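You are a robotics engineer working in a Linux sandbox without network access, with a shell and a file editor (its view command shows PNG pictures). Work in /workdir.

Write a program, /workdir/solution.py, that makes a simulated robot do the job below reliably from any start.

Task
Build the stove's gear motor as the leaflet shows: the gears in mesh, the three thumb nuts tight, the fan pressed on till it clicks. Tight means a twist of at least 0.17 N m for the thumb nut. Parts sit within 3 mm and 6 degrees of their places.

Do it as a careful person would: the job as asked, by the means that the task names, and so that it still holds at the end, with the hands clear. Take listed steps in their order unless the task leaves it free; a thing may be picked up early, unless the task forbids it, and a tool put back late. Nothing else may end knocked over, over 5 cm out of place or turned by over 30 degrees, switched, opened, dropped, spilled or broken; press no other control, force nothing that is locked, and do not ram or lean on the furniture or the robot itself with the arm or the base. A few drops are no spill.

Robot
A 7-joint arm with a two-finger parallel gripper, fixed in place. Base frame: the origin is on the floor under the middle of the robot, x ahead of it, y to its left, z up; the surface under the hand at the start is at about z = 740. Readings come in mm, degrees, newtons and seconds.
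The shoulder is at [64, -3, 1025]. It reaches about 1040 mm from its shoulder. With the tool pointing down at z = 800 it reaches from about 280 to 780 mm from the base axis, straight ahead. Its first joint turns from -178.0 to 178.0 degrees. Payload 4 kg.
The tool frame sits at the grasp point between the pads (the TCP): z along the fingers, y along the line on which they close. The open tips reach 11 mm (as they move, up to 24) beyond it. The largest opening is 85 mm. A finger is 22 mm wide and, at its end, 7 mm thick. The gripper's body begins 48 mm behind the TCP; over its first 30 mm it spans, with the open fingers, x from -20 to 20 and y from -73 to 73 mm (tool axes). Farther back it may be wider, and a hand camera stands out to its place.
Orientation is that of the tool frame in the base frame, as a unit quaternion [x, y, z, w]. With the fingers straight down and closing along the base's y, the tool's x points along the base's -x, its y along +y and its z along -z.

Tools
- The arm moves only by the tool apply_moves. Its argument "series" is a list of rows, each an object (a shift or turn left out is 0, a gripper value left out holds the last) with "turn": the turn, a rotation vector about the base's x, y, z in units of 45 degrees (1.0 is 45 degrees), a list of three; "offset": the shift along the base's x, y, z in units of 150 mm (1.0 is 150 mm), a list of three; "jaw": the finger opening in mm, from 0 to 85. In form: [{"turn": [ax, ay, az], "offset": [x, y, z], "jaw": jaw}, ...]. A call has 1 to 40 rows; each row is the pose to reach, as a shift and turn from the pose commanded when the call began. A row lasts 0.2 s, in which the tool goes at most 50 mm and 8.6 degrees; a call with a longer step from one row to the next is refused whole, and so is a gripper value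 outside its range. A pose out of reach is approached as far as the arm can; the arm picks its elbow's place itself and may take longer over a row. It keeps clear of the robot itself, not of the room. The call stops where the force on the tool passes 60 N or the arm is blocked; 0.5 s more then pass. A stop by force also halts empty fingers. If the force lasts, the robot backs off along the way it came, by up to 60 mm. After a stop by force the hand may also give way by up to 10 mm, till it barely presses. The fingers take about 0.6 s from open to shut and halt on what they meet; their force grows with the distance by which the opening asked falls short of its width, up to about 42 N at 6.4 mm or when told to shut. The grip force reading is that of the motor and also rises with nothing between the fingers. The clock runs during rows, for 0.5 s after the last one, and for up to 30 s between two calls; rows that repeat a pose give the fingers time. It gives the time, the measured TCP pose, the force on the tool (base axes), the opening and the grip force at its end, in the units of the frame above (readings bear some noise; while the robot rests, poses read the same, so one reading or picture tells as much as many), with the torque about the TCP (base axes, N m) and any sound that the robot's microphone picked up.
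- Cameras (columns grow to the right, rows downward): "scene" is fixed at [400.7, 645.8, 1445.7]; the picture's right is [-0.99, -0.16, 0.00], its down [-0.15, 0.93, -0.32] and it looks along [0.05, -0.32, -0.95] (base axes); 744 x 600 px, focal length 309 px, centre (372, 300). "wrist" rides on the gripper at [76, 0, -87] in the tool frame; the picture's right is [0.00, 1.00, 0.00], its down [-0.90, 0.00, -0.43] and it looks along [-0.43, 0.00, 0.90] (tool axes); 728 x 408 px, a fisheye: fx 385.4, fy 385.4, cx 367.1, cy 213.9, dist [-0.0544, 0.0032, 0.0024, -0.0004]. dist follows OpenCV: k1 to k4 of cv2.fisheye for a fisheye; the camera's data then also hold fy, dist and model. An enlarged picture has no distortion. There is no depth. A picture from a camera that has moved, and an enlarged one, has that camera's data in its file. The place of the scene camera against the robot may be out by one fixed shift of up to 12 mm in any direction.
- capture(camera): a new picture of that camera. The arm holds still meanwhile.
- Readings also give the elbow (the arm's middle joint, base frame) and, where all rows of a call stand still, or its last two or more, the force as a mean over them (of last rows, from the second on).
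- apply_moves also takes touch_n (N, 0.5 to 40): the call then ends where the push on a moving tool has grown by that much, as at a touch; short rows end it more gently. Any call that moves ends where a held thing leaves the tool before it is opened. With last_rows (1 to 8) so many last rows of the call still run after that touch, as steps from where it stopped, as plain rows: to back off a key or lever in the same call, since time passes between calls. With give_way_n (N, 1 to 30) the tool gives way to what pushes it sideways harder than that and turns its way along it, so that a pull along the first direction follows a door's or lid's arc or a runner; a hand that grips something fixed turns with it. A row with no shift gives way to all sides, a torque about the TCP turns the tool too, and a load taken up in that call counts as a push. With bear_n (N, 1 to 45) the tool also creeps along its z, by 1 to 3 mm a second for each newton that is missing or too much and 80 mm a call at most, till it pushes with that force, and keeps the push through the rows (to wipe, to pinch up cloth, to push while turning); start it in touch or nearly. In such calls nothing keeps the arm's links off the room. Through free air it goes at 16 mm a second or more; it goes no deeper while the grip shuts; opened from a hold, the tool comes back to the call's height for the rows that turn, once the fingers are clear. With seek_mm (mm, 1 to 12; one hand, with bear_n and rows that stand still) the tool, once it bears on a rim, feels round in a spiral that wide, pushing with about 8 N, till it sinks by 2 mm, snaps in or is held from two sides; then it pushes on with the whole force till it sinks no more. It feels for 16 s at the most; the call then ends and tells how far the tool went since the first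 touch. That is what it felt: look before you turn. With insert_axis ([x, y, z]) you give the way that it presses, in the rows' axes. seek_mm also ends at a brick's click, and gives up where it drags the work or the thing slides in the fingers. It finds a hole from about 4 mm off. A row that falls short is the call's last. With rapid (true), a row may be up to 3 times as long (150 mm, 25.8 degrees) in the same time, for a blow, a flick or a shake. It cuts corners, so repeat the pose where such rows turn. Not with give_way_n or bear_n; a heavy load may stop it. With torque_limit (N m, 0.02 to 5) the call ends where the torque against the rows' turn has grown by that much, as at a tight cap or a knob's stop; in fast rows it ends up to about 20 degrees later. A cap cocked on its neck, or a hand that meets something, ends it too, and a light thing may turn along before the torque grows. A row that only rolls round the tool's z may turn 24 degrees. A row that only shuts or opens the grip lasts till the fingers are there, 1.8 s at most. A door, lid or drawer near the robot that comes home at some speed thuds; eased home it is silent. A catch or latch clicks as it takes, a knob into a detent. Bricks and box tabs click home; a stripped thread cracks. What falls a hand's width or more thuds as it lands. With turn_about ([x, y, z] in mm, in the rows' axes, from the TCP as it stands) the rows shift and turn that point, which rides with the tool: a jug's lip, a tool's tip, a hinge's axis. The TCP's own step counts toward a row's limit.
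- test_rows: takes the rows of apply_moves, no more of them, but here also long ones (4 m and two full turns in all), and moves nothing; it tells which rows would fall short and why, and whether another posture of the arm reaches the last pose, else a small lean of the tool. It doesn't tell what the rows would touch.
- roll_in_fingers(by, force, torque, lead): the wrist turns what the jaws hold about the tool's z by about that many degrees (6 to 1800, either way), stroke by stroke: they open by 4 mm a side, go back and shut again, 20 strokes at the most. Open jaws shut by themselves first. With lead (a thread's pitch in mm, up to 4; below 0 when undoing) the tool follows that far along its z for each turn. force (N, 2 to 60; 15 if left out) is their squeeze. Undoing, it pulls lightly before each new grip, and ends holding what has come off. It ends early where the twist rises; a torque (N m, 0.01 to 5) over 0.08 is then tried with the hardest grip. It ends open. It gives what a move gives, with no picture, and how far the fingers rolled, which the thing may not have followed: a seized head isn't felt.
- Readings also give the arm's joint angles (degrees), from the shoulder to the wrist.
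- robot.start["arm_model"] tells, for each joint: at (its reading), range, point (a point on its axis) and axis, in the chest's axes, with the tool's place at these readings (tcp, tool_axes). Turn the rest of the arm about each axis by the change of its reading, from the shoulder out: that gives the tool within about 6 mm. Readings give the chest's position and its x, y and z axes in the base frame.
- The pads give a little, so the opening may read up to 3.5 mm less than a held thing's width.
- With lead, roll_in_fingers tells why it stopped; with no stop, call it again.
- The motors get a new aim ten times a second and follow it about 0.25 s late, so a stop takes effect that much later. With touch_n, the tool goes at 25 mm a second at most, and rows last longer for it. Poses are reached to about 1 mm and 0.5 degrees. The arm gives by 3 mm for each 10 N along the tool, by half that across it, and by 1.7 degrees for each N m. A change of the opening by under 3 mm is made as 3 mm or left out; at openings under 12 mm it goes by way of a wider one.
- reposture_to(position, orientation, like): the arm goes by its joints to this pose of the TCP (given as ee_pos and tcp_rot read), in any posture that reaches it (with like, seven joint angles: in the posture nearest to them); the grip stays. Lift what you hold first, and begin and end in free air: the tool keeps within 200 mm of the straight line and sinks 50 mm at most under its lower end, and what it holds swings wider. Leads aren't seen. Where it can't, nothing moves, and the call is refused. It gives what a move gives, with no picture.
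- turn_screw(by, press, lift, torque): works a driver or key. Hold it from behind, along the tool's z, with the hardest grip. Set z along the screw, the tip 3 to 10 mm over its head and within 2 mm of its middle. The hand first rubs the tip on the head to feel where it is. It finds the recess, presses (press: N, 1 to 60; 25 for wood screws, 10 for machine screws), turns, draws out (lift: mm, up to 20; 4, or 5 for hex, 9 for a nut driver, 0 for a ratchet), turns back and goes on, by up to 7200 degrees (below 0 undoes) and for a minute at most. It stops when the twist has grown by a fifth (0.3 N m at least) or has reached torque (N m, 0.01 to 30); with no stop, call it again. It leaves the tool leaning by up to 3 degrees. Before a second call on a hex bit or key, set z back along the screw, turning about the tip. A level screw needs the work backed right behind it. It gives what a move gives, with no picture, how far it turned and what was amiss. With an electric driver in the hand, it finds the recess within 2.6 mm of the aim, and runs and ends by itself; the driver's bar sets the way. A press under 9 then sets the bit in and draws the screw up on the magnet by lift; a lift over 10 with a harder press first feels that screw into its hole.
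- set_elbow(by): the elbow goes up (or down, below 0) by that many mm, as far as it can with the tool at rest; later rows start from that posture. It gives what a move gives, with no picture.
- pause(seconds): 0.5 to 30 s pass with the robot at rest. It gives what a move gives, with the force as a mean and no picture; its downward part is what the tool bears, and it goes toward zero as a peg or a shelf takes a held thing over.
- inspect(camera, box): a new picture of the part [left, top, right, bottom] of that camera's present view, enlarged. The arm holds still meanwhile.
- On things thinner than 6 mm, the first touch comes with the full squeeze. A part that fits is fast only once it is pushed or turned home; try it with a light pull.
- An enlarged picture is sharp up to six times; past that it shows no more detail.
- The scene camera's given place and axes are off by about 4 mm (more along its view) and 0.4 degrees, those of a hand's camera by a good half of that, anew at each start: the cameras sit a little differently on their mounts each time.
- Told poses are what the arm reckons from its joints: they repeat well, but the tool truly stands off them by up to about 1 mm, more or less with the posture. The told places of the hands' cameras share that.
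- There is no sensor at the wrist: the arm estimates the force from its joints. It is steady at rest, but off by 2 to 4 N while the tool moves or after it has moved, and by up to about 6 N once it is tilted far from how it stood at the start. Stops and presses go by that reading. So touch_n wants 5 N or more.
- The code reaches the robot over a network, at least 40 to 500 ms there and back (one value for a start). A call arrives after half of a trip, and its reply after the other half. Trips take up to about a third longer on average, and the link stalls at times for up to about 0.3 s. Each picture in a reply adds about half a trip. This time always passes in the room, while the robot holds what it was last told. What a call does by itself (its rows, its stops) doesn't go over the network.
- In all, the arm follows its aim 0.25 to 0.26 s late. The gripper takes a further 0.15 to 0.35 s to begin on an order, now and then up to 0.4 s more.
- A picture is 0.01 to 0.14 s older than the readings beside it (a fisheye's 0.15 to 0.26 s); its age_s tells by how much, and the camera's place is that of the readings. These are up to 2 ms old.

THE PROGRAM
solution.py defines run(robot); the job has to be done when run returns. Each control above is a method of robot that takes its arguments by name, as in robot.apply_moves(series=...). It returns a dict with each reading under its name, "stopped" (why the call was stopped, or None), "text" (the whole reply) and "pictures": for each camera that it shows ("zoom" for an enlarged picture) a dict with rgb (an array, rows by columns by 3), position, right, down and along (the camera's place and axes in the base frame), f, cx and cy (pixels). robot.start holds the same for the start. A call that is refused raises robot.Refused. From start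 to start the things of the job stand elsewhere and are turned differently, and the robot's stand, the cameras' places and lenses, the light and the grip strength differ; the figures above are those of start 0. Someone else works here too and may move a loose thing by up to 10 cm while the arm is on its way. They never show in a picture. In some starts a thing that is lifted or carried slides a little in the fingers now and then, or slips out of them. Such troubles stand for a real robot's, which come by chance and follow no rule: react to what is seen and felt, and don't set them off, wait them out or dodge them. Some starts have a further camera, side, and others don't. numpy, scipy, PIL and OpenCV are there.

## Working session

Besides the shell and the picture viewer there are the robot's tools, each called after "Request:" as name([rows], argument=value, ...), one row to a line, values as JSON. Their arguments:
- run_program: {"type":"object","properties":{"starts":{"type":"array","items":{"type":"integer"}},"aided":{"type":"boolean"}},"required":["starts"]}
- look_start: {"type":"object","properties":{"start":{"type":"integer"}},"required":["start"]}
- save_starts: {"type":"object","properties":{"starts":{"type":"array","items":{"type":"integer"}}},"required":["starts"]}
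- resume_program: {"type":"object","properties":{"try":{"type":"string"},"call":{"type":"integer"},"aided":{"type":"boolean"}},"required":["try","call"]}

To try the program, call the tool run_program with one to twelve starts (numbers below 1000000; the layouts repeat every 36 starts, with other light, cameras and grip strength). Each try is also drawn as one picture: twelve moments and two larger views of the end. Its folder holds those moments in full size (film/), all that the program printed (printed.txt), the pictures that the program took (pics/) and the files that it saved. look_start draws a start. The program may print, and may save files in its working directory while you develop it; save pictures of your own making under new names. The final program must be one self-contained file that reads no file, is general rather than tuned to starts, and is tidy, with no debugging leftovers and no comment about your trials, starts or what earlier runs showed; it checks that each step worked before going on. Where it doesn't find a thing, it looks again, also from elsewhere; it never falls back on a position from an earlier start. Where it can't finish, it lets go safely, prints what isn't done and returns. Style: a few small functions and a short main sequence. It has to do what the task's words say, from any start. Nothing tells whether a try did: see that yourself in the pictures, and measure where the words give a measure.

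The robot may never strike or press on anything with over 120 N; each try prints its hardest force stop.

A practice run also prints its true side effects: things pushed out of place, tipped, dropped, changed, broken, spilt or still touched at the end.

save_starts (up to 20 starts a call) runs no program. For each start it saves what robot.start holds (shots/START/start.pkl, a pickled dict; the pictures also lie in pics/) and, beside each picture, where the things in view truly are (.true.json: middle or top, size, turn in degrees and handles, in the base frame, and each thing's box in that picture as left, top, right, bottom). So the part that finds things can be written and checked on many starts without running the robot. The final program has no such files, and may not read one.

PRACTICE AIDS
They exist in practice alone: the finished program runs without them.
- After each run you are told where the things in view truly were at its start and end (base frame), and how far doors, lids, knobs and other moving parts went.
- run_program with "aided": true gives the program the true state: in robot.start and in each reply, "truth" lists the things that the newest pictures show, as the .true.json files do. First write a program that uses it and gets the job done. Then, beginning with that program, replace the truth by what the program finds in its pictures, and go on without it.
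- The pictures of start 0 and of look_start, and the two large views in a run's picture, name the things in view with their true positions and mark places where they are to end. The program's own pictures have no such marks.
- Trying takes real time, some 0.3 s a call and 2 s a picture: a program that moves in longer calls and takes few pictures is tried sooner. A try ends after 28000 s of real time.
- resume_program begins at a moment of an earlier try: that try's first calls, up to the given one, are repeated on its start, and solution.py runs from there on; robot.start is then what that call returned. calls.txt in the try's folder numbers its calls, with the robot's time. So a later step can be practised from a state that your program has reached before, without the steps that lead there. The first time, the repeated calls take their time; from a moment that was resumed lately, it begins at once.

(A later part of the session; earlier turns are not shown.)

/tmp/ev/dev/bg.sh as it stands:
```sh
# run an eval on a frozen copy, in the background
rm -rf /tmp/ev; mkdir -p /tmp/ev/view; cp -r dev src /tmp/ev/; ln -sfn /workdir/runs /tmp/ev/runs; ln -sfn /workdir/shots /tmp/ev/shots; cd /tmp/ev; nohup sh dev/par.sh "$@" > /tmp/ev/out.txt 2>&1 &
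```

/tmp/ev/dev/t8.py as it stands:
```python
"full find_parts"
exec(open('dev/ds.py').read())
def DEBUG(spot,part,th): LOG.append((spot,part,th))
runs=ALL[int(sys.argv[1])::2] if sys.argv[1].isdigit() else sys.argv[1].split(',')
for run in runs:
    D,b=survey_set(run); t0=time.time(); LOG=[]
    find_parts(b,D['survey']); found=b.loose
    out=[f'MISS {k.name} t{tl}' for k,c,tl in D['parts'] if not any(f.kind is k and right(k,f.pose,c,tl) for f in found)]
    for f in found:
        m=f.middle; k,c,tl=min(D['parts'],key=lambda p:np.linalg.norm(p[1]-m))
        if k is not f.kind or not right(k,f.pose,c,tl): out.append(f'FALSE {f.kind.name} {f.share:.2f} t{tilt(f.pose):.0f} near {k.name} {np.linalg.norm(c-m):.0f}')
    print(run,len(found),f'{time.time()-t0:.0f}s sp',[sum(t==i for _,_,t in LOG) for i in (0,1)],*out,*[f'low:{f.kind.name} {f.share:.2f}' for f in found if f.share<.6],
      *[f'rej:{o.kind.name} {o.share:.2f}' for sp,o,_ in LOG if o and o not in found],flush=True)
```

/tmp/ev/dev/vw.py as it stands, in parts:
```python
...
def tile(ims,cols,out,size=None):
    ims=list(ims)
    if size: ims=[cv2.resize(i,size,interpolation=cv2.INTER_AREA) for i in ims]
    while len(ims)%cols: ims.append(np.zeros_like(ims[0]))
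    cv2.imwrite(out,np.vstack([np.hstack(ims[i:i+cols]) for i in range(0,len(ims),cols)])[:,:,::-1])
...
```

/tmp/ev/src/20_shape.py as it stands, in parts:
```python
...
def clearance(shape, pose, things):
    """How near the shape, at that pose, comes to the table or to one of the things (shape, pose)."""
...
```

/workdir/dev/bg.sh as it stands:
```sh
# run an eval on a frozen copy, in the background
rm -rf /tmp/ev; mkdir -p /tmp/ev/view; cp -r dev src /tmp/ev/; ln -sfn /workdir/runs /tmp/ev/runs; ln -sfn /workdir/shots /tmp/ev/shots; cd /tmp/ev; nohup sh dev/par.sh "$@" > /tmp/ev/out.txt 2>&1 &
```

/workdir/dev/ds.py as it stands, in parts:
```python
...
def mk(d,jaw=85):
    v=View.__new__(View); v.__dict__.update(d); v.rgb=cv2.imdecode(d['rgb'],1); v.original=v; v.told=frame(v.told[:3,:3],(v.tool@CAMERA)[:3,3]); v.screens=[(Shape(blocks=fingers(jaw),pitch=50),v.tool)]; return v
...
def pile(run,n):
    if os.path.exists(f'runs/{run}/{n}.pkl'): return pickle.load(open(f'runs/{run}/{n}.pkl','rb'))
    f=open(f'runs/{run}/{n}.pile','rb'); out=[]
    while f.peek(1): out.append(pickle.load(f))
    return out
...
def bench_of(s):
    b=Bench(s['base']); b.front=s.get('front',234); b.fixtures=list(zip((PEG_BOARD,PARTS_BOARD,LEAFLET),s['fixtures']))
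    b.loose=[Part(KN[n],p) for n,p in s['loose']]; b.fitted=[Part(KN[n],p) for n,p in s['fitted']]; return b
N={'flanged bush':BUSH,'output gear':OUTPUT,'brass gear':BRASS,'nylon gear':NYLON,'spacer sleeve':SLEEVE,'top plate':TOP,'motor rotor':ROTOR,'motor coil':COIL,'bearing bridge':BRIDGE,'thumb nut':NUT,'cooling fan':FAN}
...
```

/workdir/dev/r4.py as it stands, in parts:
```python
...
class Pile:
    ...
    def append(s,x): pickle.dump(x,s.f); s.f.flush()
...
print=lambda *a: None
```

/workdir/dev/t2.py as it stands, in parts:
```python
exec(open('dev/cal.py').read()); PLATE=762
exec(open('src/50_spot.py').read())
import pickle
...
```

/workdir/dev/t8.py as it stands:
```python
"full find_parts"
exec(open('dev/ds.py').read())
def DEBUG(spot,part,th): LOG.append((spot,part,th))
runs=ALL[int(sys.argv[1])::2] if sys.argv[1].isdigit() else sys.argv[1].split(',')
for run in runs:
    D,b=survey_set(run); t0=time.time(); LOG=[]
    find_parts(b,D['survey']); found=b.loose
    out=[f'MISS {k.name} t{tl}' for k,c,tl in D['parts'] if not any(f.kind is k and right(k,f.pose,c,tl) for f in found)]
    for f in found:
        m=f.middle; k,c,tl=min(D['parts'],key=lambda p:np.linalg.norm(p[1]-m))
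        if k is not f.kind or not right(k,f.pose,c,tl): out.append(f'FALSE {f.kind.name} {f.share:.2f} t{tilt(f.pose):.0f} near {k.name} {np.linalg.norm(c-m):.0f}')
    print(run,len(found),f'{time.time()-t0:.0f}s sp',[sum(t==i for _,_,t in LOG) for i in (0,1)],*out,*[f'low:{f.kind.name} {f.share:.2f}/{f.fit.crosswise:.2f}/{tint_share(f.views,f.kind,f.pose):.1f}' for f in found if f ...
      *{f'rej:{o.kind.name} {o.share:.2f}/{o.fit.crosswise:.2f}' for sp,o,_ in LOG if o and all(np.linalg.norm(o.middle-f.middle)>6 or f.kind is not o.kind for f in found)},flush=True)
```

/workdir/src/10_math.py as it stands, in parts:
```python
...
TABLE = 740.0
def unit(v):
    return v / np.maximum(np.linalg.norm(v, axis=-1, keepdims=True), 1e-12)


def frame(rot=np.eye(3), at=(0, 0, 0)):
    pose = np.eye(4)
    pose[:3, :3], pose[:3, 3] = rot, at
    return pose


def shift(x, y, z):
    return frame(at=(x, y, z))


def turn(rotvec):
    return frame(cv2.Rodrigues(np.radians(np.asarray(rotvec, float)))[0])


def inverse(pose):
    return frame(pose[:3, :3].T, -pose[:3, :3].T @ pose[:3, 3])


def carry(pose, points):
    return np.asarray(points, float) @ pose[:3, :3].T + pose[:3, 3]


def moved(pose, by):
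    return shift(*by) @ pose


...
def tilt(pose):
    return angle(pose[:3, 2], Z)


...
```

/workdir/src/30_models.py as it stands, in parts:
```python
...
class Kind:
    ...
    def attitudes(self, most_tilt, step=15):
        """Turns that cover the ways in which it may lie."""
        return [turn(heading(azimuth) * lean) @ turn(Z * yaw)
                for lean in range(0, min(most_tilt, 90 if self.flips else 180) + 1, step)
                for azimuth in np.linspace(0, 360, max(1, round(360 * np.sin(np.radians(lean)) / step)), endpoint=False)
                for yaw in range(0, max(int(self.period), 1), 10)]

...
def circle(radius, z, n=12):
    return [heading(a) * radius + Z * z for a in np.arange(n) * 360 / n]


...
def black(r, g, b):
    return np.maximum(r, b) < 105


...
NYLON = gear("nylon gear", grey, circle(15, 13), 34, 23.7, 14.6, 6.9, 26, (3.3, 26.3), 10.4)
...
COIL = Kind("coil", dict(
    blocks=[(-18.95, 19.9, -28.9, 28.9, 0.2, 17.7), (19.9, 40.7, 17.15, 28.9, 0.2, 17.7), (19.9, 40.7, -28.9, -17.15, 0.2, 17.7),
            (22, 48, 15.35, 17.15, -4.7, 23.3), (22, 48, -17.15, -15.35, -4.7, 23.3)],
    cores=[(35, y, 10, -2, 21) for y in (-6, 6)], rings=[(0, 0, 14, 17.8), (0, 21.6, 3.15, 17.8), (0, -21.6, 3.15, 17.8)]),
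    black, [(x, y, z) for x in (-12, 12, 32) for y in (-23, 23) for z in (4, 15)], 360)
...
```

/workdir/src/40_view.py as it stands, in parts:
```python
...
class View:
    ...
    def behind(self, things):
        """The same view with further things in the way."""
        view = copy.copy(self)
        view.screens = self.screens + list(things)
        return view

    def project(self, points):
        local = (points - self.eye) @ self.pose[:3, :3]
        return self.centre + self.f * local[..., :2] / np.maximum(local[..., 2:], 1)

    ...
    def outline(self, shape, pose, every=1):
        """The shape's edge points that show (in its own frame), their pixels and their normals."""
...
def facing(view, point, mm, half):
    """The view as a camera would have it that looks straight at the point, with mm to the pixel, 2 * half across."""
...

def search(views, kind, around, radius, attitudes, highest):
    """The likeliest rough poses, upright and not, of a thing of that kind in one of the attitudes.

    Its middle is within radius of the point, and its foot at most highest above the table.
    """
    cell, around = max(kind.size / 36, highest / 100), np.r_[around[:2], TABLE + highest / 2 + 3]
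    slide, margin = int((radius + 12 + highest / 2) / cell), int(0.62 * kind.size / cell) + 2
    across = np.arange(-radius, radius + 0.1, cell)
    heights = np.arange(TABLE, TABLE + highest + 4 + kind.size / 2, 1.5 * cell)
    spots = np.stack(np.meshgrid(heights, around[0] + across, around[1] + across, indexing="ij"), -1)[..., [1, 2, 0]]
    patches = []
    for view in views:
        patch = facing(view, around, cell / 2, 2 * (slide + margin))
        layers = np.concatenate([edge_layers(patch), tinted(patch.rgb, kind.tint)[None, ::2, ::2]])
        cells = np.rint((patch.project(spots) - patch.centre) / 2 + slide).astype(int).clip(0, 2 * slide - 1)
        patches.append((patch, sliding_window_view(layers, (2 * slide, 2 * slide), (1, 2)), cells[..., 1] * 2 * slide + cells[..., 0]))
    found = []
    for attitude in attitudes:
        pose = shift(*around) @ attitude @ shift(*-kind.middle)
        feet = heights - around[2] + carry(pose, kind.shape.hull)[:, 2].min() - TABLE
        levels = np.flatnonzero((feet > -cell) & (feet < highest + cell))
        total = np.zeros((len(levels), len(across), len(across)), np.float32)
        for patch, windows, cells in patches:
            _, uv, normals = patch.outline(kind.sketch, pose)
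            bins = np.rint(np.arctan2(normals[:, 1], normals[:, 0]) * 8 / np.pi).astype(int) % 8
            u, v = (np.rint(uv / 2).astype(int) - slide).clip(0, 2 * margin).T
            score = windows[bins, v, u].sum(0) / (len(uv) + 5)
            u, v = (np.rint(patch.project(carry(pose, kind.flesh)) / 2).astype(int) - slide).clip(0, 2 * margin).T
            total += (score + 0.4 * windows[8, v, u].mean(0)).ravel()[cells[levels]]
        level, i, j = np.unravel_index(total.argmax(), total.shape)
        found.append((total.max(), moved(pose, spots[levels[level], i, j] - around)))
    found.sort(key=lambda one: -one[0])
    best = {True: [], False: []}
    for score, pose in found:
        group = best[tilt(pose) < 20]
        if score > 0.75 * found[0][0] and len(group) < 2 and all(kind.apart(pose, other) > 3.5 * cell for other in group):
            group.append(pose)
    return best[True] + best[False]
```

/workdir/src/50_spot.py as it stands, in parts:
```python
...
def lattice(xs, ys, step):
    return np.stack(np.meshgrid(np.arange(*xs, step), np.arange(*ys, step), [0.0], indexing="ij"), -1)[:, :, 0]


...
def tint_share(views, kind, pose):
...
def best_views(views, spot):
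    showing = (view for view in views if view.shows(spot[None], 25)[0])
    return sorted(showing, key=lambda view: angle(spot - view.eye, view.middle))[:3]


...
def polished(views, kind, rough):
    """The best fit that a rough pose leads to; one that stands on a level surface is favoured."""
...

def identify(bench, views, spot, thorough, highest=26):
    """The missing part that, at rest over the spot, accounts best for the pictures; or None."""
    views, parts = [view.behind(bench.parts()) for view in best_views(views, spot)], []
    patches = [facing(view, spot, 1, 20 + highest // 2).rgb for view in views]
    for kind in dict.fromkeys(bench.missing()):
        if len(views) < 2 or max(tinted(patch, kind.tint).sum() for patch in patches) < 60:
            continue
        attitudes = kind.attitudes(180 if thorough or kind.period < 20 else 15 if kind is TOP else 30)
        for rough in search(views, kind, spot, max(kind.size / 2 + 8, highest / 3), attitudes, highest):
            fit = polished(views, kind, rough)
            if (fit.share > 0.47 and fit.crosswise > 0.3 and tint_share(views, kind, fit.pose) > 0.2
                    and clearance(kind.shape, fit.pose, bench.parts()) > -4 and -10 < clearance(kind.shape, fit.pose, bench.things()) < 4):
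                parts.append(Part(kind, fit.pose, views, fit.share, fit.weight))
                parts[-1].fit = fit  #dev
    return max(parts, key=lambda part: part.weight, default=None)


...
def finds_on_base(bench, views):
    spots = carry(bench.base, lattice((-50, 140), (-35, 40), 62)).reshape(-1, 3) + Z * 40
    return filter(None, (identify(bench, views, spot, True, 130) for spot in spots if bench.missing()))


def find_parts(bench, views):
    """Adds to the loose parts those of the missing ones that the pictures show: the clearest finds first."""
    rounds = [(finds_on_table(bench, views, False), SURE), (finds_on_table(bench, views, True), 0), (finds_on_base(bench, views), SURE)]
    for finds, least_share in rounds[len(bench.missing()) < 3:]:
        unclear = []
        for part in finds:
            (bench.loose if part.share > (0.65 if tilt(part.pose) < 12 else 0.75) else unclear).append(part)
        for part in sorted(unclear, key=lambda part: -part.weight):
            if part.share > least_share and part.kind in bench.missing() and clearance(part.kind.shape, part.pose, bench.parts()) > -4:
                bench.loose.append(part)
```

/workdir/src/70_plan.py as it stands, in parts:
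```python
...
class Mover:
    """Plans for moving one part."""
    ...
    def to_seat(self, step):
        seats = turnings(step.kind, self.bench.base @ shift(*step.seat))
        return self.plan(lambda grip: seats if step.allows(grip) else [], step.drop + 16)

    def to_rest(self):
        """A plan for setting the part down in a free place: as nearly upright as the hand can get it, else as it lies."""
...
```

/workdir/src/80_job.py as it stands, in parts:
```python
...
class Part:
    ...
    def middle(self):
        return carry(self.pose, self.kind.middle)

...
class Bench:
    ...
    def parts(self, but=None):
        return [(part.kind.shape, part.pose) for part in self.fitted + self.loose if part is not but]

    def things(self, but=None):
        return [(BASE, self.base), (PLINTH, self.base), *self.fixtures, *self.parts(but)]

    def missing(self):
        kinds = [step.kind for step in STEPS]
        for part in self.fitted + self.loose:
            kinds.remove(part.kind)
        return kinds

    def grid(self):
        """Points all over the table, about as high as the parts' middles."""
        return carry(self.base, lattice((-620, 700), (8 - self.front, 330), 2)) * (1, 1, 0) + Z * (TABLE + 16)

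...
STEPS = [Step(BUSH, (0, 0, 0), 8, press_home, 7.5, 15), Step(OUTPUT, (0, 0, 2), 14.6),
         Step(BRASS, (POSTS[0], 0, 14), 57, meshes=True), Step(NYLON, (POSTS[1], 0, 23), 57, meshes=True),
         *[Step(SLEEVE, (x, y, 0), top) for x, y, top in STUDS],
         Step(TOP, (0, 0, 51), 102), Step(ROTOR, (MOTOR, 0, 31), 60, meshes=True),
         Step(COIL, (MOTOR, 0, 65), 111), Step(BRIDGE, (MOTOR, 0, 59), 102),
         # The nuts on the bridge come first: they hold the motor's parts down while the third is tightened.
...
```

View /workdir/view/a.png

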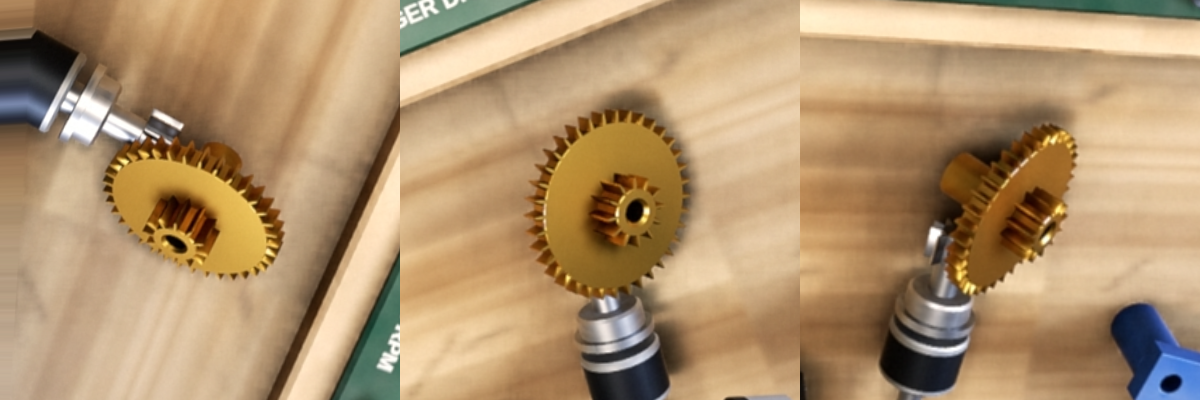

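```bash
cd /workdir; cat > /tmp/t.py <<'E'
exec(open('dev/ds.py').read())
a=pile('027_start84','again')[9]; V=[mk(v) for v in a['views']]; b=bench_of(a['state'])
t=[t for t in a['truth'] if t['name']=='nylon gear'][0]; c=np.array(t['centre'],float)
part=identify(b,V,np.r_[c[:2],756],False); b.loose.append(part)
for i in range(4):
    t0=time.time(); m=Mover(b,part); d=m.to_seat(STEPS[3]); plan=d or m.to_rest()
    g,s,e=plan; new=e@inverse(s)@part.pose
    print('direct' if d else 'rest',g.point,g.lean,'tool slope',180-tilt(s),180-tilt(e),'tilt',tilt(part.pose),'->',tilt(new),'low',carry(new,NYLON.shape.hull)[:,2].min(),time.time()-t0)
    if d: break
    part.pose=new
    # settle: nearest stable pose
    tl=tilt(new); rest=min((0,21,152,180),key=lambda r:abs(r-tl)) if abs(tl-90)>1 else 21
    ax=unit(np.cross(Z,new[:3,2])); p=turn(ax*(rest-tl))@moved(new,-part.middle); p=moved(p,part.middle); part.pose=moved(p,Z*(TABLE-carry(p,NYLON.shape.hull)[:,2].min()))
E
python /tmp/t.py; sh dev/bg.sh dev/t8.py 0 1
```

```text
rest [ 0.   0.  11.5] 112.5 tool slope 67.27684012052673 52.499999999999986 tilt 179.77684012052774 -> 59.99999999999999 low 751.9971255146241 5.049675703048706
direct [ 0.   0.  21.5] 0.0 tool slope 21.0 0.012478879474571158 tilt 21.0 -> 0.012478879474563194 low 786.9845699417361 0.4172701835632324
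```

```bash
cd /workdir; grep -n "step 9" -A40 runs/027_start97/log.txt | cut -c1-200 | head -50; python - <<'E'
exec(open('dev/ds.py').read())
for i,a in enumerate(pile('027_start97','again')):
    b=bench_of(a['state']); print(i,len(a['views']),[k.name for k in b.missing()],[(t['name'],t['centre'],t['tilt'],t.get('turn')) for t in a['truth'] if N.get(t['name']) in b.missing()][:3])
E
```

```text
167:== step 9 coil t 2270.60 call 976
168-pick coil grip (22.0 0.00 9.0) 7.50 share (0.85 0.78 0.76) moved 0.40 tilt 8.79 z 741.76
169-  LET FALL coil 14.60 (110.2 -10.2 141.5)
170-TROUBLE let fall jaw 63.60 at (618.8 300.2 917.8) t 2305.10
171- on seat? 0.31 -0.91
172- found coil 0.60 at (764.7 403.4 783.4) tilt 129.01 [err 134 100 -60 t32]
173- doubt coil
174-GAVE UP no coil is to be seen ()
175-STOPPED no coil is to be seen
176-END cpu 3991.96 MB 541
0 3 ['rotor'] [('motor rotor', [455.0, 305.0, 780.0], 0, None)]
1 3 ['output gear'] [('output gear', [455.0, 490.0, 778.0], 29, None)]
2 3 ['brass gear'] [('brass gear', [471.0, 296.0, 758.0], 138, None)]
3 3 ['brass gear'] [('brass gear', [432.0, 465.0, 758.0], 0, None)]
4 3 ['sleeve'] [('spacer sleeve', [235.0, 533.0, 777.0], 0, None), ('spacer sleeve', [197.0, 489.0, 777.0], 0, None), ('spacer sleeve', [448.0, 507.0, 748.0], 90, None)]
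5 3 ['sleeve'] [('spacer sleeve', [510.0, 423.0, 789.0], 0, None), ('spacer sleeve', [679.0, 445.0, 748.0], 90, None), ('spacer sleeve', [448.0, 507.0, 748.0], 90, None)]
6 3 ['sleeve'] [('spacer sleeve', [510.0, 423.0, 789.0], 0, None), ('spacer sleeve', [552.0, 206.0, 748.0], 90, None), ('spacer sleeve', [448.0, 507.0, 748.0], 90, None)]
7 3 ['sleeve'] [('spacer sleeve', [510.0, 423.0, 789.0], 0, None), ('spacer sleeve', [552.0, 206.0, 748.0], 90, None), ('spacer sleeve', [448.0, 507.0, 748.0], 90, None)]
8 3 ['sleeve'] [('spacer sleeve', [510.0, 423.0, 789.0], 0, None), ('spacer sleeve', [552.0, 206.0, 748.0], 90, None), ('spacer sleeve', [448.0, 507.0, 748.0], 90, None)]
9 3 ['sleeve'] [('spacer sleeve', [510.0, 423.0, 789.0], 0, None), ('spacer sleeve', [553.0, 206.0, 765.0], 180, None), ('spacer sleeve', [448.0, 507.0, 748.0], 90, None)]
10 3 ['sleeve'] [('spacer sleeve', [510.0, 423.0, 789.0], 0, None), ('spacer sleeve', [647.0, 348.0, 904.0], 180, None), ('spacer sleeve', [448.0, 507.0, 748.0], 90, None)]
11 3 ['sleeve'] [('spacer sleeve', [510.0, 423.0, 789.0], 0, None), ('spacer sleeve', [647.0, 348.0, 904.0], 180, None), ('spacer sleeve', [448.0, 507.0, 748.0], 90, None)]
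12 3 ['sleeve'] [('spacer sleeve', [510.0, 423.0, 789.0], 0, None), ('spacer sleeve', [647.0, 348.0, 904.0], 180, None), ('spacer sleeve', [448.0, 507.0, 748.0], 90, None)]
13 3 ['sleeve'] [('spacer sleeve', [510.0, 423.0, 789.0], 0, None), ('spacer sleeve', [647.0, 348.0, 904.0], 180, None), ('spacer sleeve', [448.0, 507.0, 748.0], 90, None)]
14 3 ['top plate'] [('top plate', [776.0, 159.0, 775.0], 0, None)]
15 3 ['top plate'] [('top plate', [776.0, 159.0, 775.0], 0, None)]
16 3 ['top plate'] [('top plate', [776.0, 159.0, 775.0], 0, None)]
17 3 ['top plate'] [('top plate', [776.0, 159.0, 775.0], 0, None)]
18 3 ['top plate'] [('top plate', [776.0, 159.0, 775.0], 0, None)]
19 3 ['top plate'] [('top plate', [776.0, 159.0, 775.0], 0, None)]
20 3 ['top plate'] [('top plate', [776.0, 159.0, 775.0], 0, None)]
21 3 ['top plate'] [('top plate', [776.0, 159.0, 775.0], 0, None)]
22 3 ['top plate'] [('top plate', [776.0, 159.0, 775.0], 0, None)]
23 3 ['top plate'] [('top plate', [776.0, 159.0, 775.0], 0, None)]
24 3 ['top plate'] [('top plate', [776.0, 159.0, 775.0], 0, None)]
25 3 ['rotor'] [('motor rotor', [302.0, 524.0, 765.0], 90, None)]
26 3 ['rotor'] [('motor rotor', [298.0, 517.0, 792.0], 0, None)]
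27 3 ['rotor'] [('motor rotor', [565.0, 349.0, 863.0], 0, None)]
28 3 ['coil'] [('motor coil', [631.0, 303.0, 843.0], 32, None)]
29 3 ['coil'] [('motor coil', [631.0, 303.0, 843.0], 32, None)]
30 3 ['coil'] [('motor coil', [631.0, 303.0, 843.0], 32, None)]
31 16 ['coil'] [('motor coil', [631.0, 303.0, 843.0], 32, None)]
32 16 ['coil'] [('motor coil', [631.0, 303.0, 843.0], 32, None)]
33 3 ['coil'] [('motor coil', [631.0, 303.0, 843.0], 32, None)]
34 3 ['coil'] [('motor coil', [631.0, 303.0, 843.0], 32, None)]
35 16 ['coil'] [('motor coil', [631.0, 303.0, 843.0], 32, None)]
36 16 ['coil'] [('motor coil', [631.0, 303.0, 843.0], 32, None)]
```

```bash
cd /workdir; cat > /tmp/t.py <<'E'
exec(open('dev/ds.py').read())
A=pile('027_start97','again')
a=A[28]; V=[mk(v) for v in a['views']]; b=bench_of(a['state']); c=np.array([631,303,843.])
tile([facing(v,c,0.35,250).rgb for v in V],3,'view/a.png')
for spot in carry(b.base, lattice((-50, 140), (-35, 40), 62)).reshape(-1, 3) + Z * 40:
    if np.linalg.norm((spot-c)[:2])>70: continue
    views=[v.behind(b.parts()) for v in best_views(V,spot)]; t0=time.time()
    for r in search(views,COIL,spot,max(COIL.size/2+8,130/3),COIL.attitudes(180),130):
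        f=polished(views,COIL,r); print(spot,f'{tilt(r):.0f} {tilt(f.pose):.0f} {f.share:.2f} {f.crosswise:.2f} {tint_share(views,COIL,f.pose):.2f} {clearance(COIL.shape,f.pose,b.parts()):.1f} {clearance(COIL.shape,f.pose,b.things()):.1f}',carry(f.pose,COIL.middle)-c,time.time()-t0)
E
python /tmp/t.py
```

```text
[569.12 314.65 804.  ] 0 10 0.32 0.24 0.62 -7.4 -7.4 [-23.86  16.24  -1.99] 22.253562450408936
[569.12 314.65 804.  ] 15 15 0.19 0.16 0.67 -8.7 -8.7 [-23.45  18.72  -8.99] 22.50890040397644
[569.12 314.65 804.  ] 90 93 0.45 0.14 0.52 -7.1 -9.0 [-76.2    8.76 -74.07] 22.78850555419922
[569.12 314.65 804.  ] 90 93 0.47 0.11 0.63 -5.7 -9.0 [-73.03   5.56 -72.18] 22.95624804496765
[612.99 358.47 804.  ] 15 18 0.27 0.21 0.61 -7.6 -7.6 [-48.22  48.17 -17.83] 24.290931701660156
[612.99 358.47 804.  ] 15 13 0.23 0.19 0.34 -8.1 -8.1 [-25.08  14.51  -6.03] 24.559518575668335
[612.99 358.47 804.  ] 105 112 0.28 0.11 0.55 -2.4 -2.4 [-24.76  74.56 -42.88] 24.7516450881958
[612.99 358.47 804.  ] 150 143 0.30 0.22 0.47 -9.0 -9.0 [-48.15  46.82 -15.58] 24.940191745758057
[612.94 270.79 804.  ] 0 5 0.27 0.22 0.55 -7.8 -7.8 [-20.77  19.92 -24.34] 23.532455444335938
[612.94 270.79 804.  ] 0 3 0.25 0.21 0.41 -7.4 -7.4 [-5.75 -1.51  7.45] 23.788098573684692
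[612.94 270.79 804.  ] 90 93 0.47 0.11 0.74 -7.8 -9.0 [-71.76   4.32 -74.14] 23.985142946243286
[612.94 270.79 804.  ] 90 93 0.40 0.10 0.46 -8.5 -9.0 [-71.22   3.19 -73.05] 24.164581298828125
[656.8  314.6  803.99] 15 18 0.28 0.24 0.52 -8.7 -8.7 [-20.84  19.49 -12.53] 22.60348343849182
[656.8  314.6  803.99] 15 11 0.31 0.28 0.44 -8.7 -8.7 [-21.02  20.77 -27.75] 22.8352370262146
[656.8  314.6  803.99] 90 89 0.26 0.16 0.27 -8.7 -8.7 [-17.78   4.36 -12.81] 23.057685375213623
[656.8  314.6  803.99] 165 164 0.31 0.24 0.57 -8.7 -8.7 [-20.76  19.26 -11.75] 23.353081941604614
```

View /workdir/view/a.png

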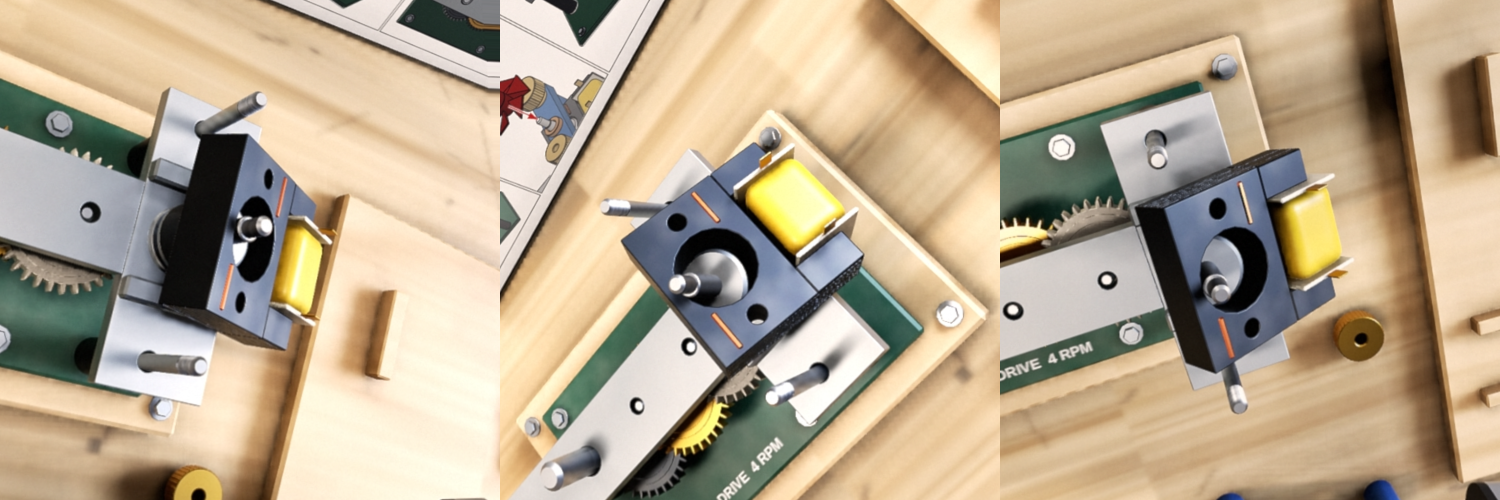

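```bash
cd /workdir; cat /tmp/ev/out.txt | cut -c1-260; python - <<'E'
p='src/40_view.py'; s=open(p).read()
s=s.replace('''def search(views, kind, around, radius, attitudes, highest):''','''def search(views, kind, around, radius, attitudes):''')
s=s.replace('''    Its middle is within radius of the point, and its foot at most highest above the table.
    """
    cell, around = max(kind.size / 36, highest / 100), np.r_[around[:2], TABLE + highest / 2 + 3]
    slide, margin = int((radius + 12 + highest / 2) / cell), int(0.62 * kind.size / cell) + 2
    across = np.arange(-radius, radius + 0.1, cell)
    heights = np.arange(TABLE, TABLE + highest + 4 + kind.size / 2, 1.5 * cell)
''','''    Its middle is within radius of the point, and its foot from 16 mm under it to 10 mm over it.
    """
    cell = kind.size / 36
    slide, margin = int((radius + 25) / cell), 24
    across = np.arange(-radius, radius + 0.1, cell)
    heights = around[2] + np.arange(-16, 14 + kind.size / 2, 1.5 * cell)
''')
s=s.replace('''        pose = shift(*around) @ attitude @ shift(*-kind.middle)
        feet = heights - around[2] + carry(pose, kind.shape.hull)[:, 2].min() - TABLE
        levels = np.flatnonzero((feet > -cell) & (feet < highest + cell))
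''','''        middle = around - Z * (6 + carry(attitude, kind.shape.hull - kind.middle)[:, 2].min())
        pose = shift(*middle) @ attitude @ shift(*-kind.middle)
        levels = np.flatnonzero(abs(heights - middle[2] - 3) < 13 + cell)
''')
s=s.replace('''            _, uv, normals = patch.outline(kind.sketch, pose)
            bins = np.rint(np.arctan2(normals[:, 1], normals[:, 0]) * 8 / np.pi).astype(int) % 8
            u, v = (np.rint(uv / 2).astype(int) - slide).clip(0, 2 * margin).T
            score = windows[bins, v, u].sum(0) / (len(uv) + 5)
            u, v = (np.rint(patch.project(carry(pose, kind.flesh)) / 2).astype(int) - slide).clip(0, 2 * margin).T
            total += (score + 0.4 * windows[8, v, u].mean(0)).ravel()[cells[levels]]
''','''            _, uv, normals = patch.outline(kind.sketch, pose)
            bins = np.rint(np.arctan2(normals[:, 1], normals[:, 0]) * 8 / np.pi).astype(int) % 8
            edge, flesh = (np.rint((pixels - patch.project(middle)) / 2 + margin).astype(int).clip(0, 2 * margin).T
                           for pixels in (uv, patch.project(carry(pose, kind.flesh))))
            score = windows[bins, edge[1], edge[0]].sum(0) / (len(uv) + 5) + 0.4 * windows[8, flesh[1], flesh[0]].mean(0)
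            total += score.ravel()[cells[levels]]
''')
s=s.replace("found.append((total.max(), moved(pose, spots[levels[level], i, j] - around)))","found.append((total.max(), moved(pose, spots[levels[level], i, j] - middle)))")
open(p,'w').write(s)
p='src/50_spot.py'; s=open(p).read()
s=s.replace("def identify(bench, views, spot, thorough, highest=26):","def identify(bench, views, spot, thorough, radius=0):")
s=s.replace("patches = [facing(view, spot, 1, 20 + highest // 2).rgb for view in views]","patches = [facing(view, spot, 1, 33 + radius).rgb for view in views]")
s=s.replace("max(kind.size / 2 + 8, highest / 3), attitudes, highest):","max(kind.size / 2 + 8, radius), attitudes):")
s=s.replace('''                    and clearance(kind.shape, fit.pose, bench.parts()) > -4 and -10 < clearance(kind.shape, fit.pose, bench.things()) < 4):
''','''                    and bench.admits(kind, fit.pose)):
''')
s=s.replace('''    spots = carry(bench.base, lattice((-50, 140), (-35, 40), 62)).reshape(-1, 3) + Z * 40
    return filter(None, (identify(bench, views, spot, True, 130) for spot in spots if bench.missing()))
''','''    spots = carry(bench.base, list(itertools.product((120, 37, -46), (-41, 41), range(-8, 100, 26))))
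    return filter(None, (identify(bench, views, spot, True, 43) for spot in spots if bench.missing()))
''')
s=s.replace("and clearance(part.kind.shape, part.pose, bench.parts()) > -4:","and bench.admits(part.kind, part.pose):")
open(p,'w').write(s)
p='src/80_job.py'; s=open(p).read()
s=s.replace('''    def grid(self):''','''    def admits(self, kind, pose):
        """Whether a part could rest at that pose. Shapes have no holes, so it may seem to cut into what is built."""
        rivals = [(part.kind.shape, part.pose) for part in self.loose + self.fitted if part in self.loose or part.kind is kind]
        return clearance(kind.shape, pose, rivals) > -4 and -10 < clearance(kind.shape, pose, self.things()) < 4

    def grid(self):''')
open(p,'w').write(s)
E
grep -n "identify\|search(" src/*.py
```

```text
src/40_view.py:177:def search(views, kind, around, radius, attitudes):
src/50_spot.py:137:def identify(bench, views, spot, thorough, radius=0):
src/50_spot.py:145:        for rough in search(views, kind, spot, max(kind.size / 2 + 8, radius), attitudes):
src/50_spot.py:165:        part = identify(bench, views, spot, thorough)
src/50_spot.py:176:    return filter(None, (identify(bench, views, spot, True, 43) for spot in spots if bench.missing()))
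```

```bash
cd /workdir; cat > dev/t37.py <<'E'
"finds on the base"
exec(open('dev/ds.py').read())
for arg in sys.argv[1].split(','):
    run,i=arg.split(':'); a=pile(run,'again')[int(i)]; V=[mk(v) for v in a['views']]; b=bench_of(a['state']); t0=time.time()
    print(arg,[k.name for k in b.missing()],[(t['centre'],t['tilt']) for t in a['truth'] if N.get(t['name']) in b.missing()])
    for p in finds_on_base(b,V):
        print('  ',p.kind.name,p.middle,f'{tilt(p.pose):.0f} {p.share:.2f} {p.fit.crosswise:.2f} {time.time()-t0:.0f}s',flush=True)
    print('  end',time.time()-t0)
E
timeout 560 python dev/t37.py 027_start97:28; cat /tmp/ev/out.txt | cut -c1-260; cat dev/par.sh
```

```text
027_start97:28 ['coil'] [([631.0, 303.0, 843.0], 32)]
  end 322.46555829048157
export OMP_NUM_THREADS=1 OPENBLAS_NUM_THREADS=1
(python $1 $2 > view/o1.txt 2>&1 & python $1 $3 > view/o2.txt 2>&1; wait); cat view/o1.txt view/o2.txt | sed 's/np.float64//g'
```

```bash
cd /workdir; cat > /tmp/t.py <<'E'
exec(open('dev/ds.py').read())
A=pile('027_start97','again')
a=A[28]; V=[mk(v) for v in a['views']]; b=bench_of(a['state']); c=np.array([631,303,843.])
views=[v.behind(b.parts()) for v in V]
fits=[polished(views,COIL,shift(*c)@frame(b.base[:3,:3])@turn(Y*32)@turn(Z*y)@shift(*-COIL.middle)) for y in (-20,-10,0,10,20)]
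for f in fits: print(f'{tilt(f.pose):.0f} {f.share:.2f} {f.crosswise:.2f} {tint_share(views,COIL,f.pose):.2f} {clearance(COIL.shape,f.pose,b.parts()):.1f} {clearance(COIL.shape,f.pose,b.things()):.1f}',carry(f.pose,COIL.middle)-c, carry(f.pose,COIL.shape.hull)[:,2].min())
f=max(fits,key=lambda f:f.share); print(carry(inverse(b.base),c))
ims=[]
for v in views:
    p=facing(v,c,0.25,250); im=p.rgb.copy(); p.screens=v.screens
    for u in p.outline(COIL.shape,f.pose)[1]: cv2.circle(im,tuple(int(x) for x in u),1,(0,255,0),-1)
    ims.append(im)
tile(ims,3,'view/a.png')
for spot in carry(b.base, list(itertools.product((120,), (-41, 41), (44,70)))):
    for r in search(views,COIL,spot,54,COIL.attitudes(45)):
        f=polished(views,COIL,r); print(spot,f'{tilt(r):.0f} {tilt(f.pose):.0f} {f.share:.2f} {f.crosswise:.2f}',carry(r,COIL.middle)-c)
E
python /tmp/t.py
```

```text
33 0.35 0.29 0.19 -8.7 -8.7 [ 0.34 -0.77  0.1 ] 811.3516393087059
32 0.87 0.85 0.14 -8.7 -8.7 [ 0.05 -0.29 -0.53] 812.6592286320771
32 0.87 0.84 0.14 -8.7 -8.7 [ 0.05 -0.29 -0.53] 812.6610048603328
32 0.87 0.84 0.14 -8.7 -8.7 [ 0.05 -0.29 -0.53] 812.6655615816143
33 0.25 0.21 0.30 -8.7 -8.7 [-1.25 -0.55 -0.62] 810.6745964718993
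[125.97   0.54  79.  ]
[597.39 277.87 808.  ] 0 7 0.35 0.29 [-22.61  20.86 -24.75]
[597.39 277.87 808.  ] 0 6 0.24 0.18 [-12.61  13.36 -36.  ]
[597.39 277.87 808.  ] 45 47 0.27 0.22 [ -5.11   5.86 -17.25]
[597.39 277.87 808.  ] 30 33 0.27 0.17 [-25.11  25.86 -17.25]
[597.4  277.87 834.  ] 0 9 0.26 0.22 [-25.11  18.36 -10.  ]
[597.4  277.87 834.  ] 15 11 0.27 0.24 [-25.11  18.36  -6.25]
[597.4  277.87 834.  ] 45 46 0.21 0.19 [-12.61   8.36   5.  ]
[597.4  277.87 834.  ] 45 49 0.25 0.21 [-10.11  13.36   5.  ]
[655.41 335.82 807.99] 15 18 0.25 0.20 [-19.59  16.32 -13.51]
[655.41 335.82 807.99] 15 11 0.24 0.22 [-7.1  -6.18 -9.76]
[655.41 335.82 807.99] 30 26 0.25 0.19 [-29.59  26.32  -9.76]
[655.41 335.82 807.99] 30 32 0.23 0.21 [-24.59  18.82  -6.01]
[655.41 335.82 833.99] 0 7 0.22 0.19 [-27.09  21.32 -10.01]
[655.41 335.82 833.99] 15 12 0.25 0.21 [-27.09  16.32  -6.26]
[655.41 335.82 833.99] 30 28 0.24 0.19 [-29.59  16.32   4.99]
[655.41 335.82 833.99] 30 32 0.17 0.14 [-22.09  13.82  -2.51]
```

View /workdir/view/a.png

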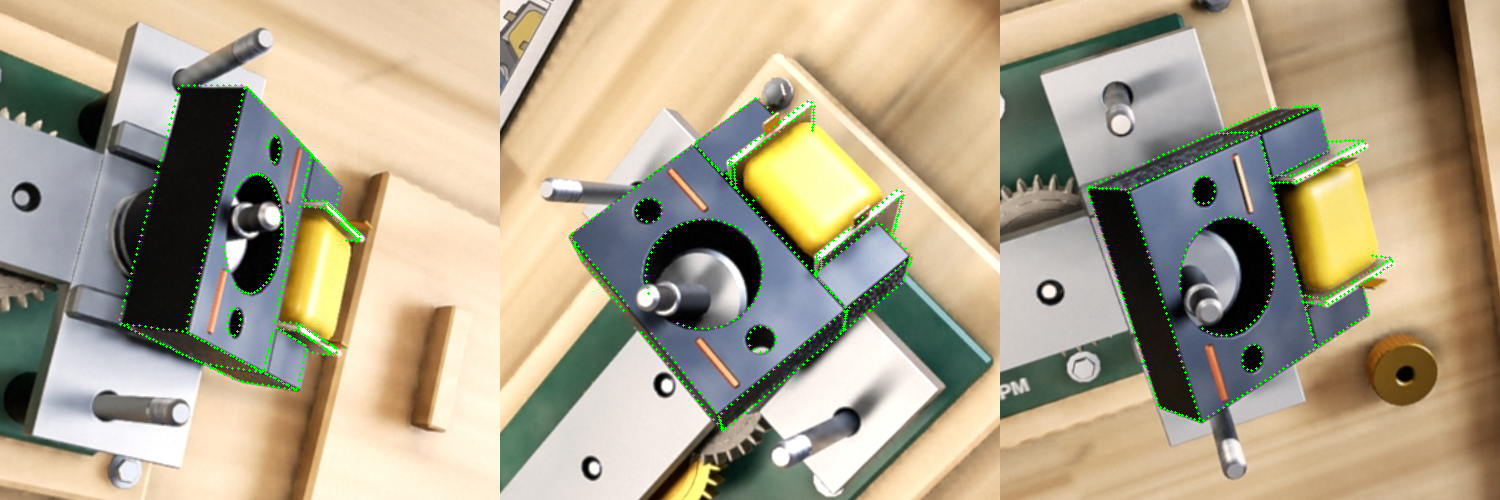

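```bash
cd /workdir; python - <<'E'
p='src/30_models.py'; s=open(p).read()
s=s.replace("    return np.maximum(r, b) < 105\n","    return (np.maximum(r, b) < 105) | (r < 150) & (b > r)\n")
open(p,'w').write(s)
E
python /tmp/t.py | cut -c1-120; cat /tmp/ev/view/o?.txt | cut -c1-250
```

```text
33 0.35 0.29 0.70 -8.7 -8.7 [ 0.34 -0.77  0.1 ] 811.3516393087059
32 0.87 0.85 0.70 -8.7 -8.7 [ 0.05 -0.29 -0.53] 812.6592286320771
32 0.87 0.84 0.70 -8.7 -8.7 [ 0.05 -0.29 -0.53] 812.6610048603328
32 0.87 0.84 0.70 -8.7 -8.7 [ 0.05 -0.29 -0.53] 812.6655615816143
33 0.25 0.21 0.73 -8.7 -8.7 [-1.25 -0.55 -0.62] 810.6745964718993
[125.97   0.54  79.  ]
[597.39 277.87 808.  ] 15 23 0.42 0.34 [ 2.39  0.86 -6.  ]
[597.39 277.87 808.  ] 15 20 0.38 0.30 [ 2.39  0.86 -6.  ]
[597.39 277.87 808.  ] 30 32 0.87 0.84 [ 2.39  3.36 -6.  ]
[597.39 277.87 808.  ] 30 32 0.87 0.84 [-0.11  0.86  1.5 ]
[597.4  277.87 834.  ] 15 32 0.87 0.84 [-0.11 -1.64 -2.5 ]
[597.4  277.87 834.  ] 15 32 0.87 0.84 [ 2.39 -4.14  1.25]
[597.4  277.87 834.  ] 30 32 0.87 0.84 [-2.61 -1.64  5.  ]
[597.4  277.87 834.  ] 30 32 0.87 0.84 [-0.11 -1.64  5.  ]
[655.41 335.82 807.99] 15 22 0.45 0.42 [ 0.4  -1.18 -2.26]
[655.41 335.82 807.99] 15 21 0.40 0.32 [-2.1  -3.68 -6.01]
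[655.41 335.82 807.99] 30 32 0.87 0.84 [ 0.4  -1.18  1.49]
[655.41 335.82 807.99] 45 36 0.42 0.34 [0.4  1.32 1.49]
[655.41 335.82 833.99] 15 22 0.46 0.42 [ 0.41 -1.18  1.24]
[655.41 335.82 833.99] 15 18 0.37 0.31 [-2.09 -1.18  1.24]
[655.41 335.82 833.99] 30 32 0.87 0.84 [ 0.41 -1.18  4.99]
[655.41 335.82 833.99] 30 34 0.39 0.29 [ 0.41 -1.18  4.99]
011_start0 15 68s sp [16, 0]
011_start13 15 126s sp [34, 0] low:brass gear 0.85/0.82/0.4 rej:sleeve 0.49/0.31 rej:sleeve 0.49/0.47 rej:sleeve 0.55/0.44
011_start21 15 137s sp [35, 0] low:rotor 0.71/0.69/0.4
011_start27 15 243s sp [41, 26] MISS sleeve t64 FALSE sleeve 0.64 t86 near sleeve 6 low:nut 0.61/0.58/0.4 low:bush 0.57/0.54/0.8 rej:sleeve 0.57/0.48 rej:nylon gear 0.54/0.37
011_start10 15 220s sp [45, 1]
011_start2 15 90s sp [15, 0]
011_start22 15 183s sp [32, 0] FALSE bush 0.78 t0 near rotor 69 low:brass gear 0.87/0.86/0.2
```

```bash
cd /workdir; pkill -f dev/t8.py; sleep 1; sh dev/bg.sh dev/t8.py 0 1; sed -n 405,475p runs/027_start95/calls.txt | cut -c1-200; grep -n "push" -B6 -A8 runs/027_start95/log.txt | cut -c1-200 | head -60
```

```text
405 767.2 s apply_moves
406 767.3 s inspect
407 769.0 s apply_moves
408 770.6 s apply_moves
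409 772.2 s apply_moves
410 780.8 s apply_moves
411 782.8 s apply_moves
412 784.3 s apply_moves
413 786.7 s apply_moves
414 786.8 s inspect
415 788.2 s apply_moves
416 796.0 s apply_moves
417 801.2 s apply_moves
418 804.7 s apply_moves
419 808.7 s apply_moves
420 815.2 s apply_moves
421 817.8 s apply_moves
422 819.7 s apply_moves
423 826.2 s apply_moves
424 827.6 s apply_moves
425 827.7 s inspect
426 828.6 s apply_moves
427 832.9 s apply_moves
428 834.3 s apply_moves
429 834.4 s inspect
430 835.3 s apply_moves
431 838.6 s apply_moves
432 840.0 s apply_moves
433 840.1 s inspect
434 842.3 s apply_moves
435 847.8 s apply_moves
436 852.2 s apply_moves
437 852.3 s inspect
438 853.3 s apply_moves
439 855.9 s apply_moves
440 857.1 s apply_moves
441 858.3 s apply_moves
442 859.4 s apply_moves
443 860.6 s apply_moves
444 862.4 s apply_moves
445 864.6 s apply_moves
446 869.2 s apply_moves
447 873.2 s apply_moves
448 874.5 s apply_moves
449 876.7 s apply_moves
450 878.9 s apply_moves
451 881.3 s apply_moves
452 883.7 s apply_moves
453 889.1 s apply_moves
454 892.5 s apply_moves
455 892.6 s inspect
456 893.4 s apply_moves
457 897.4 s apply_moves
458 898.8 s apply_moves
459 898.9 s inspect
460 899.7 s apply_moves
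461 902.5 s apply_moves
462 903.9 s apply_moves
463 904.0 s inspect
464 905.6 s apply_moves
465 907.4 s apply_moves
466 910.3 s apply_moves
467 910.4 s inspect
468 911.5 s apply_moves
469 914.3 s apply_moves
470 915.5 s apply_moves
471 916.6 s apply_moves
472 918.4 s apply_moves
473 920.3 s apply_moves
474 923.9 s apply_moves
475 925.9 s apply_moves
32-  above off (0.65 -0.53 10.5) F 2.20 jaw 23.60 
33-  lowered off (-0.45 -0.03 5.8) F 2.30 jaw 23.60 
34-  touch 5.71
35-  pressed 20 (0.38 0.35 4.4) 19.70 
36-  pressed 32 (0.58 0.55 2.2) 32.70 
37-  pressed 45 (0.38 0.35 0.21) 46.50 
38:  pushed (0.38 0.35 0.21) 49.30 None 
39- seated share 0.71 off 0.40 [err 0 -1 -0 t0]
40-== step 1 output gear t 389.20 call 204
41-pick output gear grip (0.00 0.00 45.0) 0.00 share (0.82 0.78 0.87) moved 0.87 tilt 0.00 z 752.00
42-  LET FALL output gear 68.89 (-63.6 -26.9 107.7)
43-TROUBLE let fall jaw 18.10 at (513.0 382.2 887.2) t 414.60
44- found output gear 0.82 at (452.2 444.8 780.2) tilt 0.00 [err 0 -0 -1 t0]
45-pick output gear grip (0.00 0.00 45.0) 0.00 share (0.86 0.86 0.81 0.78) moved 0.62 tilt 0.00 z 740.00
46- sight share 0.69 0.72 slid (-0.04 -0.03 0.00) (0.15 -0.02 -0.04) host (0.07 0.16 -0.00)
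--
81-pick sleeve grip (0.00 0.00 42.0) -7.50 share (0.76 0.76 0.68 0.86) moved 0.20 tilt 0.00 z 764.00
82- sight share 0.62 0.64 slid (-0.06 -0.21 -0.00) (0.07 0.00 0.44) host (-0.05 0.45 -0.00)
83-  above off (-0.31 0.00 104.8) F 2.60 jaw 16.00 
84-  lowered off (0.36 -0.04 0.01) F 4.50 jaw 16.00 
85- seated share 0.71 off 0.73 [err 0 -1 1 t0]
86-== step 6 sleeve t 788.20 call 415
87: push sleeve (490.8 542.8 767.0) (471.9 472.3 767.0)
88- found sleeve 0.88 at (460.6 436.3 747.7) tilt 90.00 [err 1 0 -0 t90]
89-pick sleeve grip (0.00 0.00 30.0) -67.50 share (0.79 0.88 0.84 0.89) moved 0.28 tilt 89.98 z 747.59
90- set down (491.4 465.3 765.8) tilt 0.62 off -0.81 None
91- found sleeve 0.90 at (490.9 465.5 765.3) tilt 0.00 [err -0 -1 0 t180]
92-pick sleeve grip (0.00 0.00 42.0) 0.00 share (0.82 0.92 0.86 0.88) moved 0.35 tilt 0.00 z 740.00
93- sight share 0.65 0.68 slid (0.26 -0.10 -0.01) (0.04 0.21 0.01) host (0.21 0.06 -0.00)
94-  above off (0.14 0.75 104.3) F 2.00 jaw 16.00 stops so far: 1, the hardest at 60 N
95-  lowered off (0.01 0.13 -0.38) F 5.60 jaw 16.00 stops so far: 1, the hardest at 60 N
```

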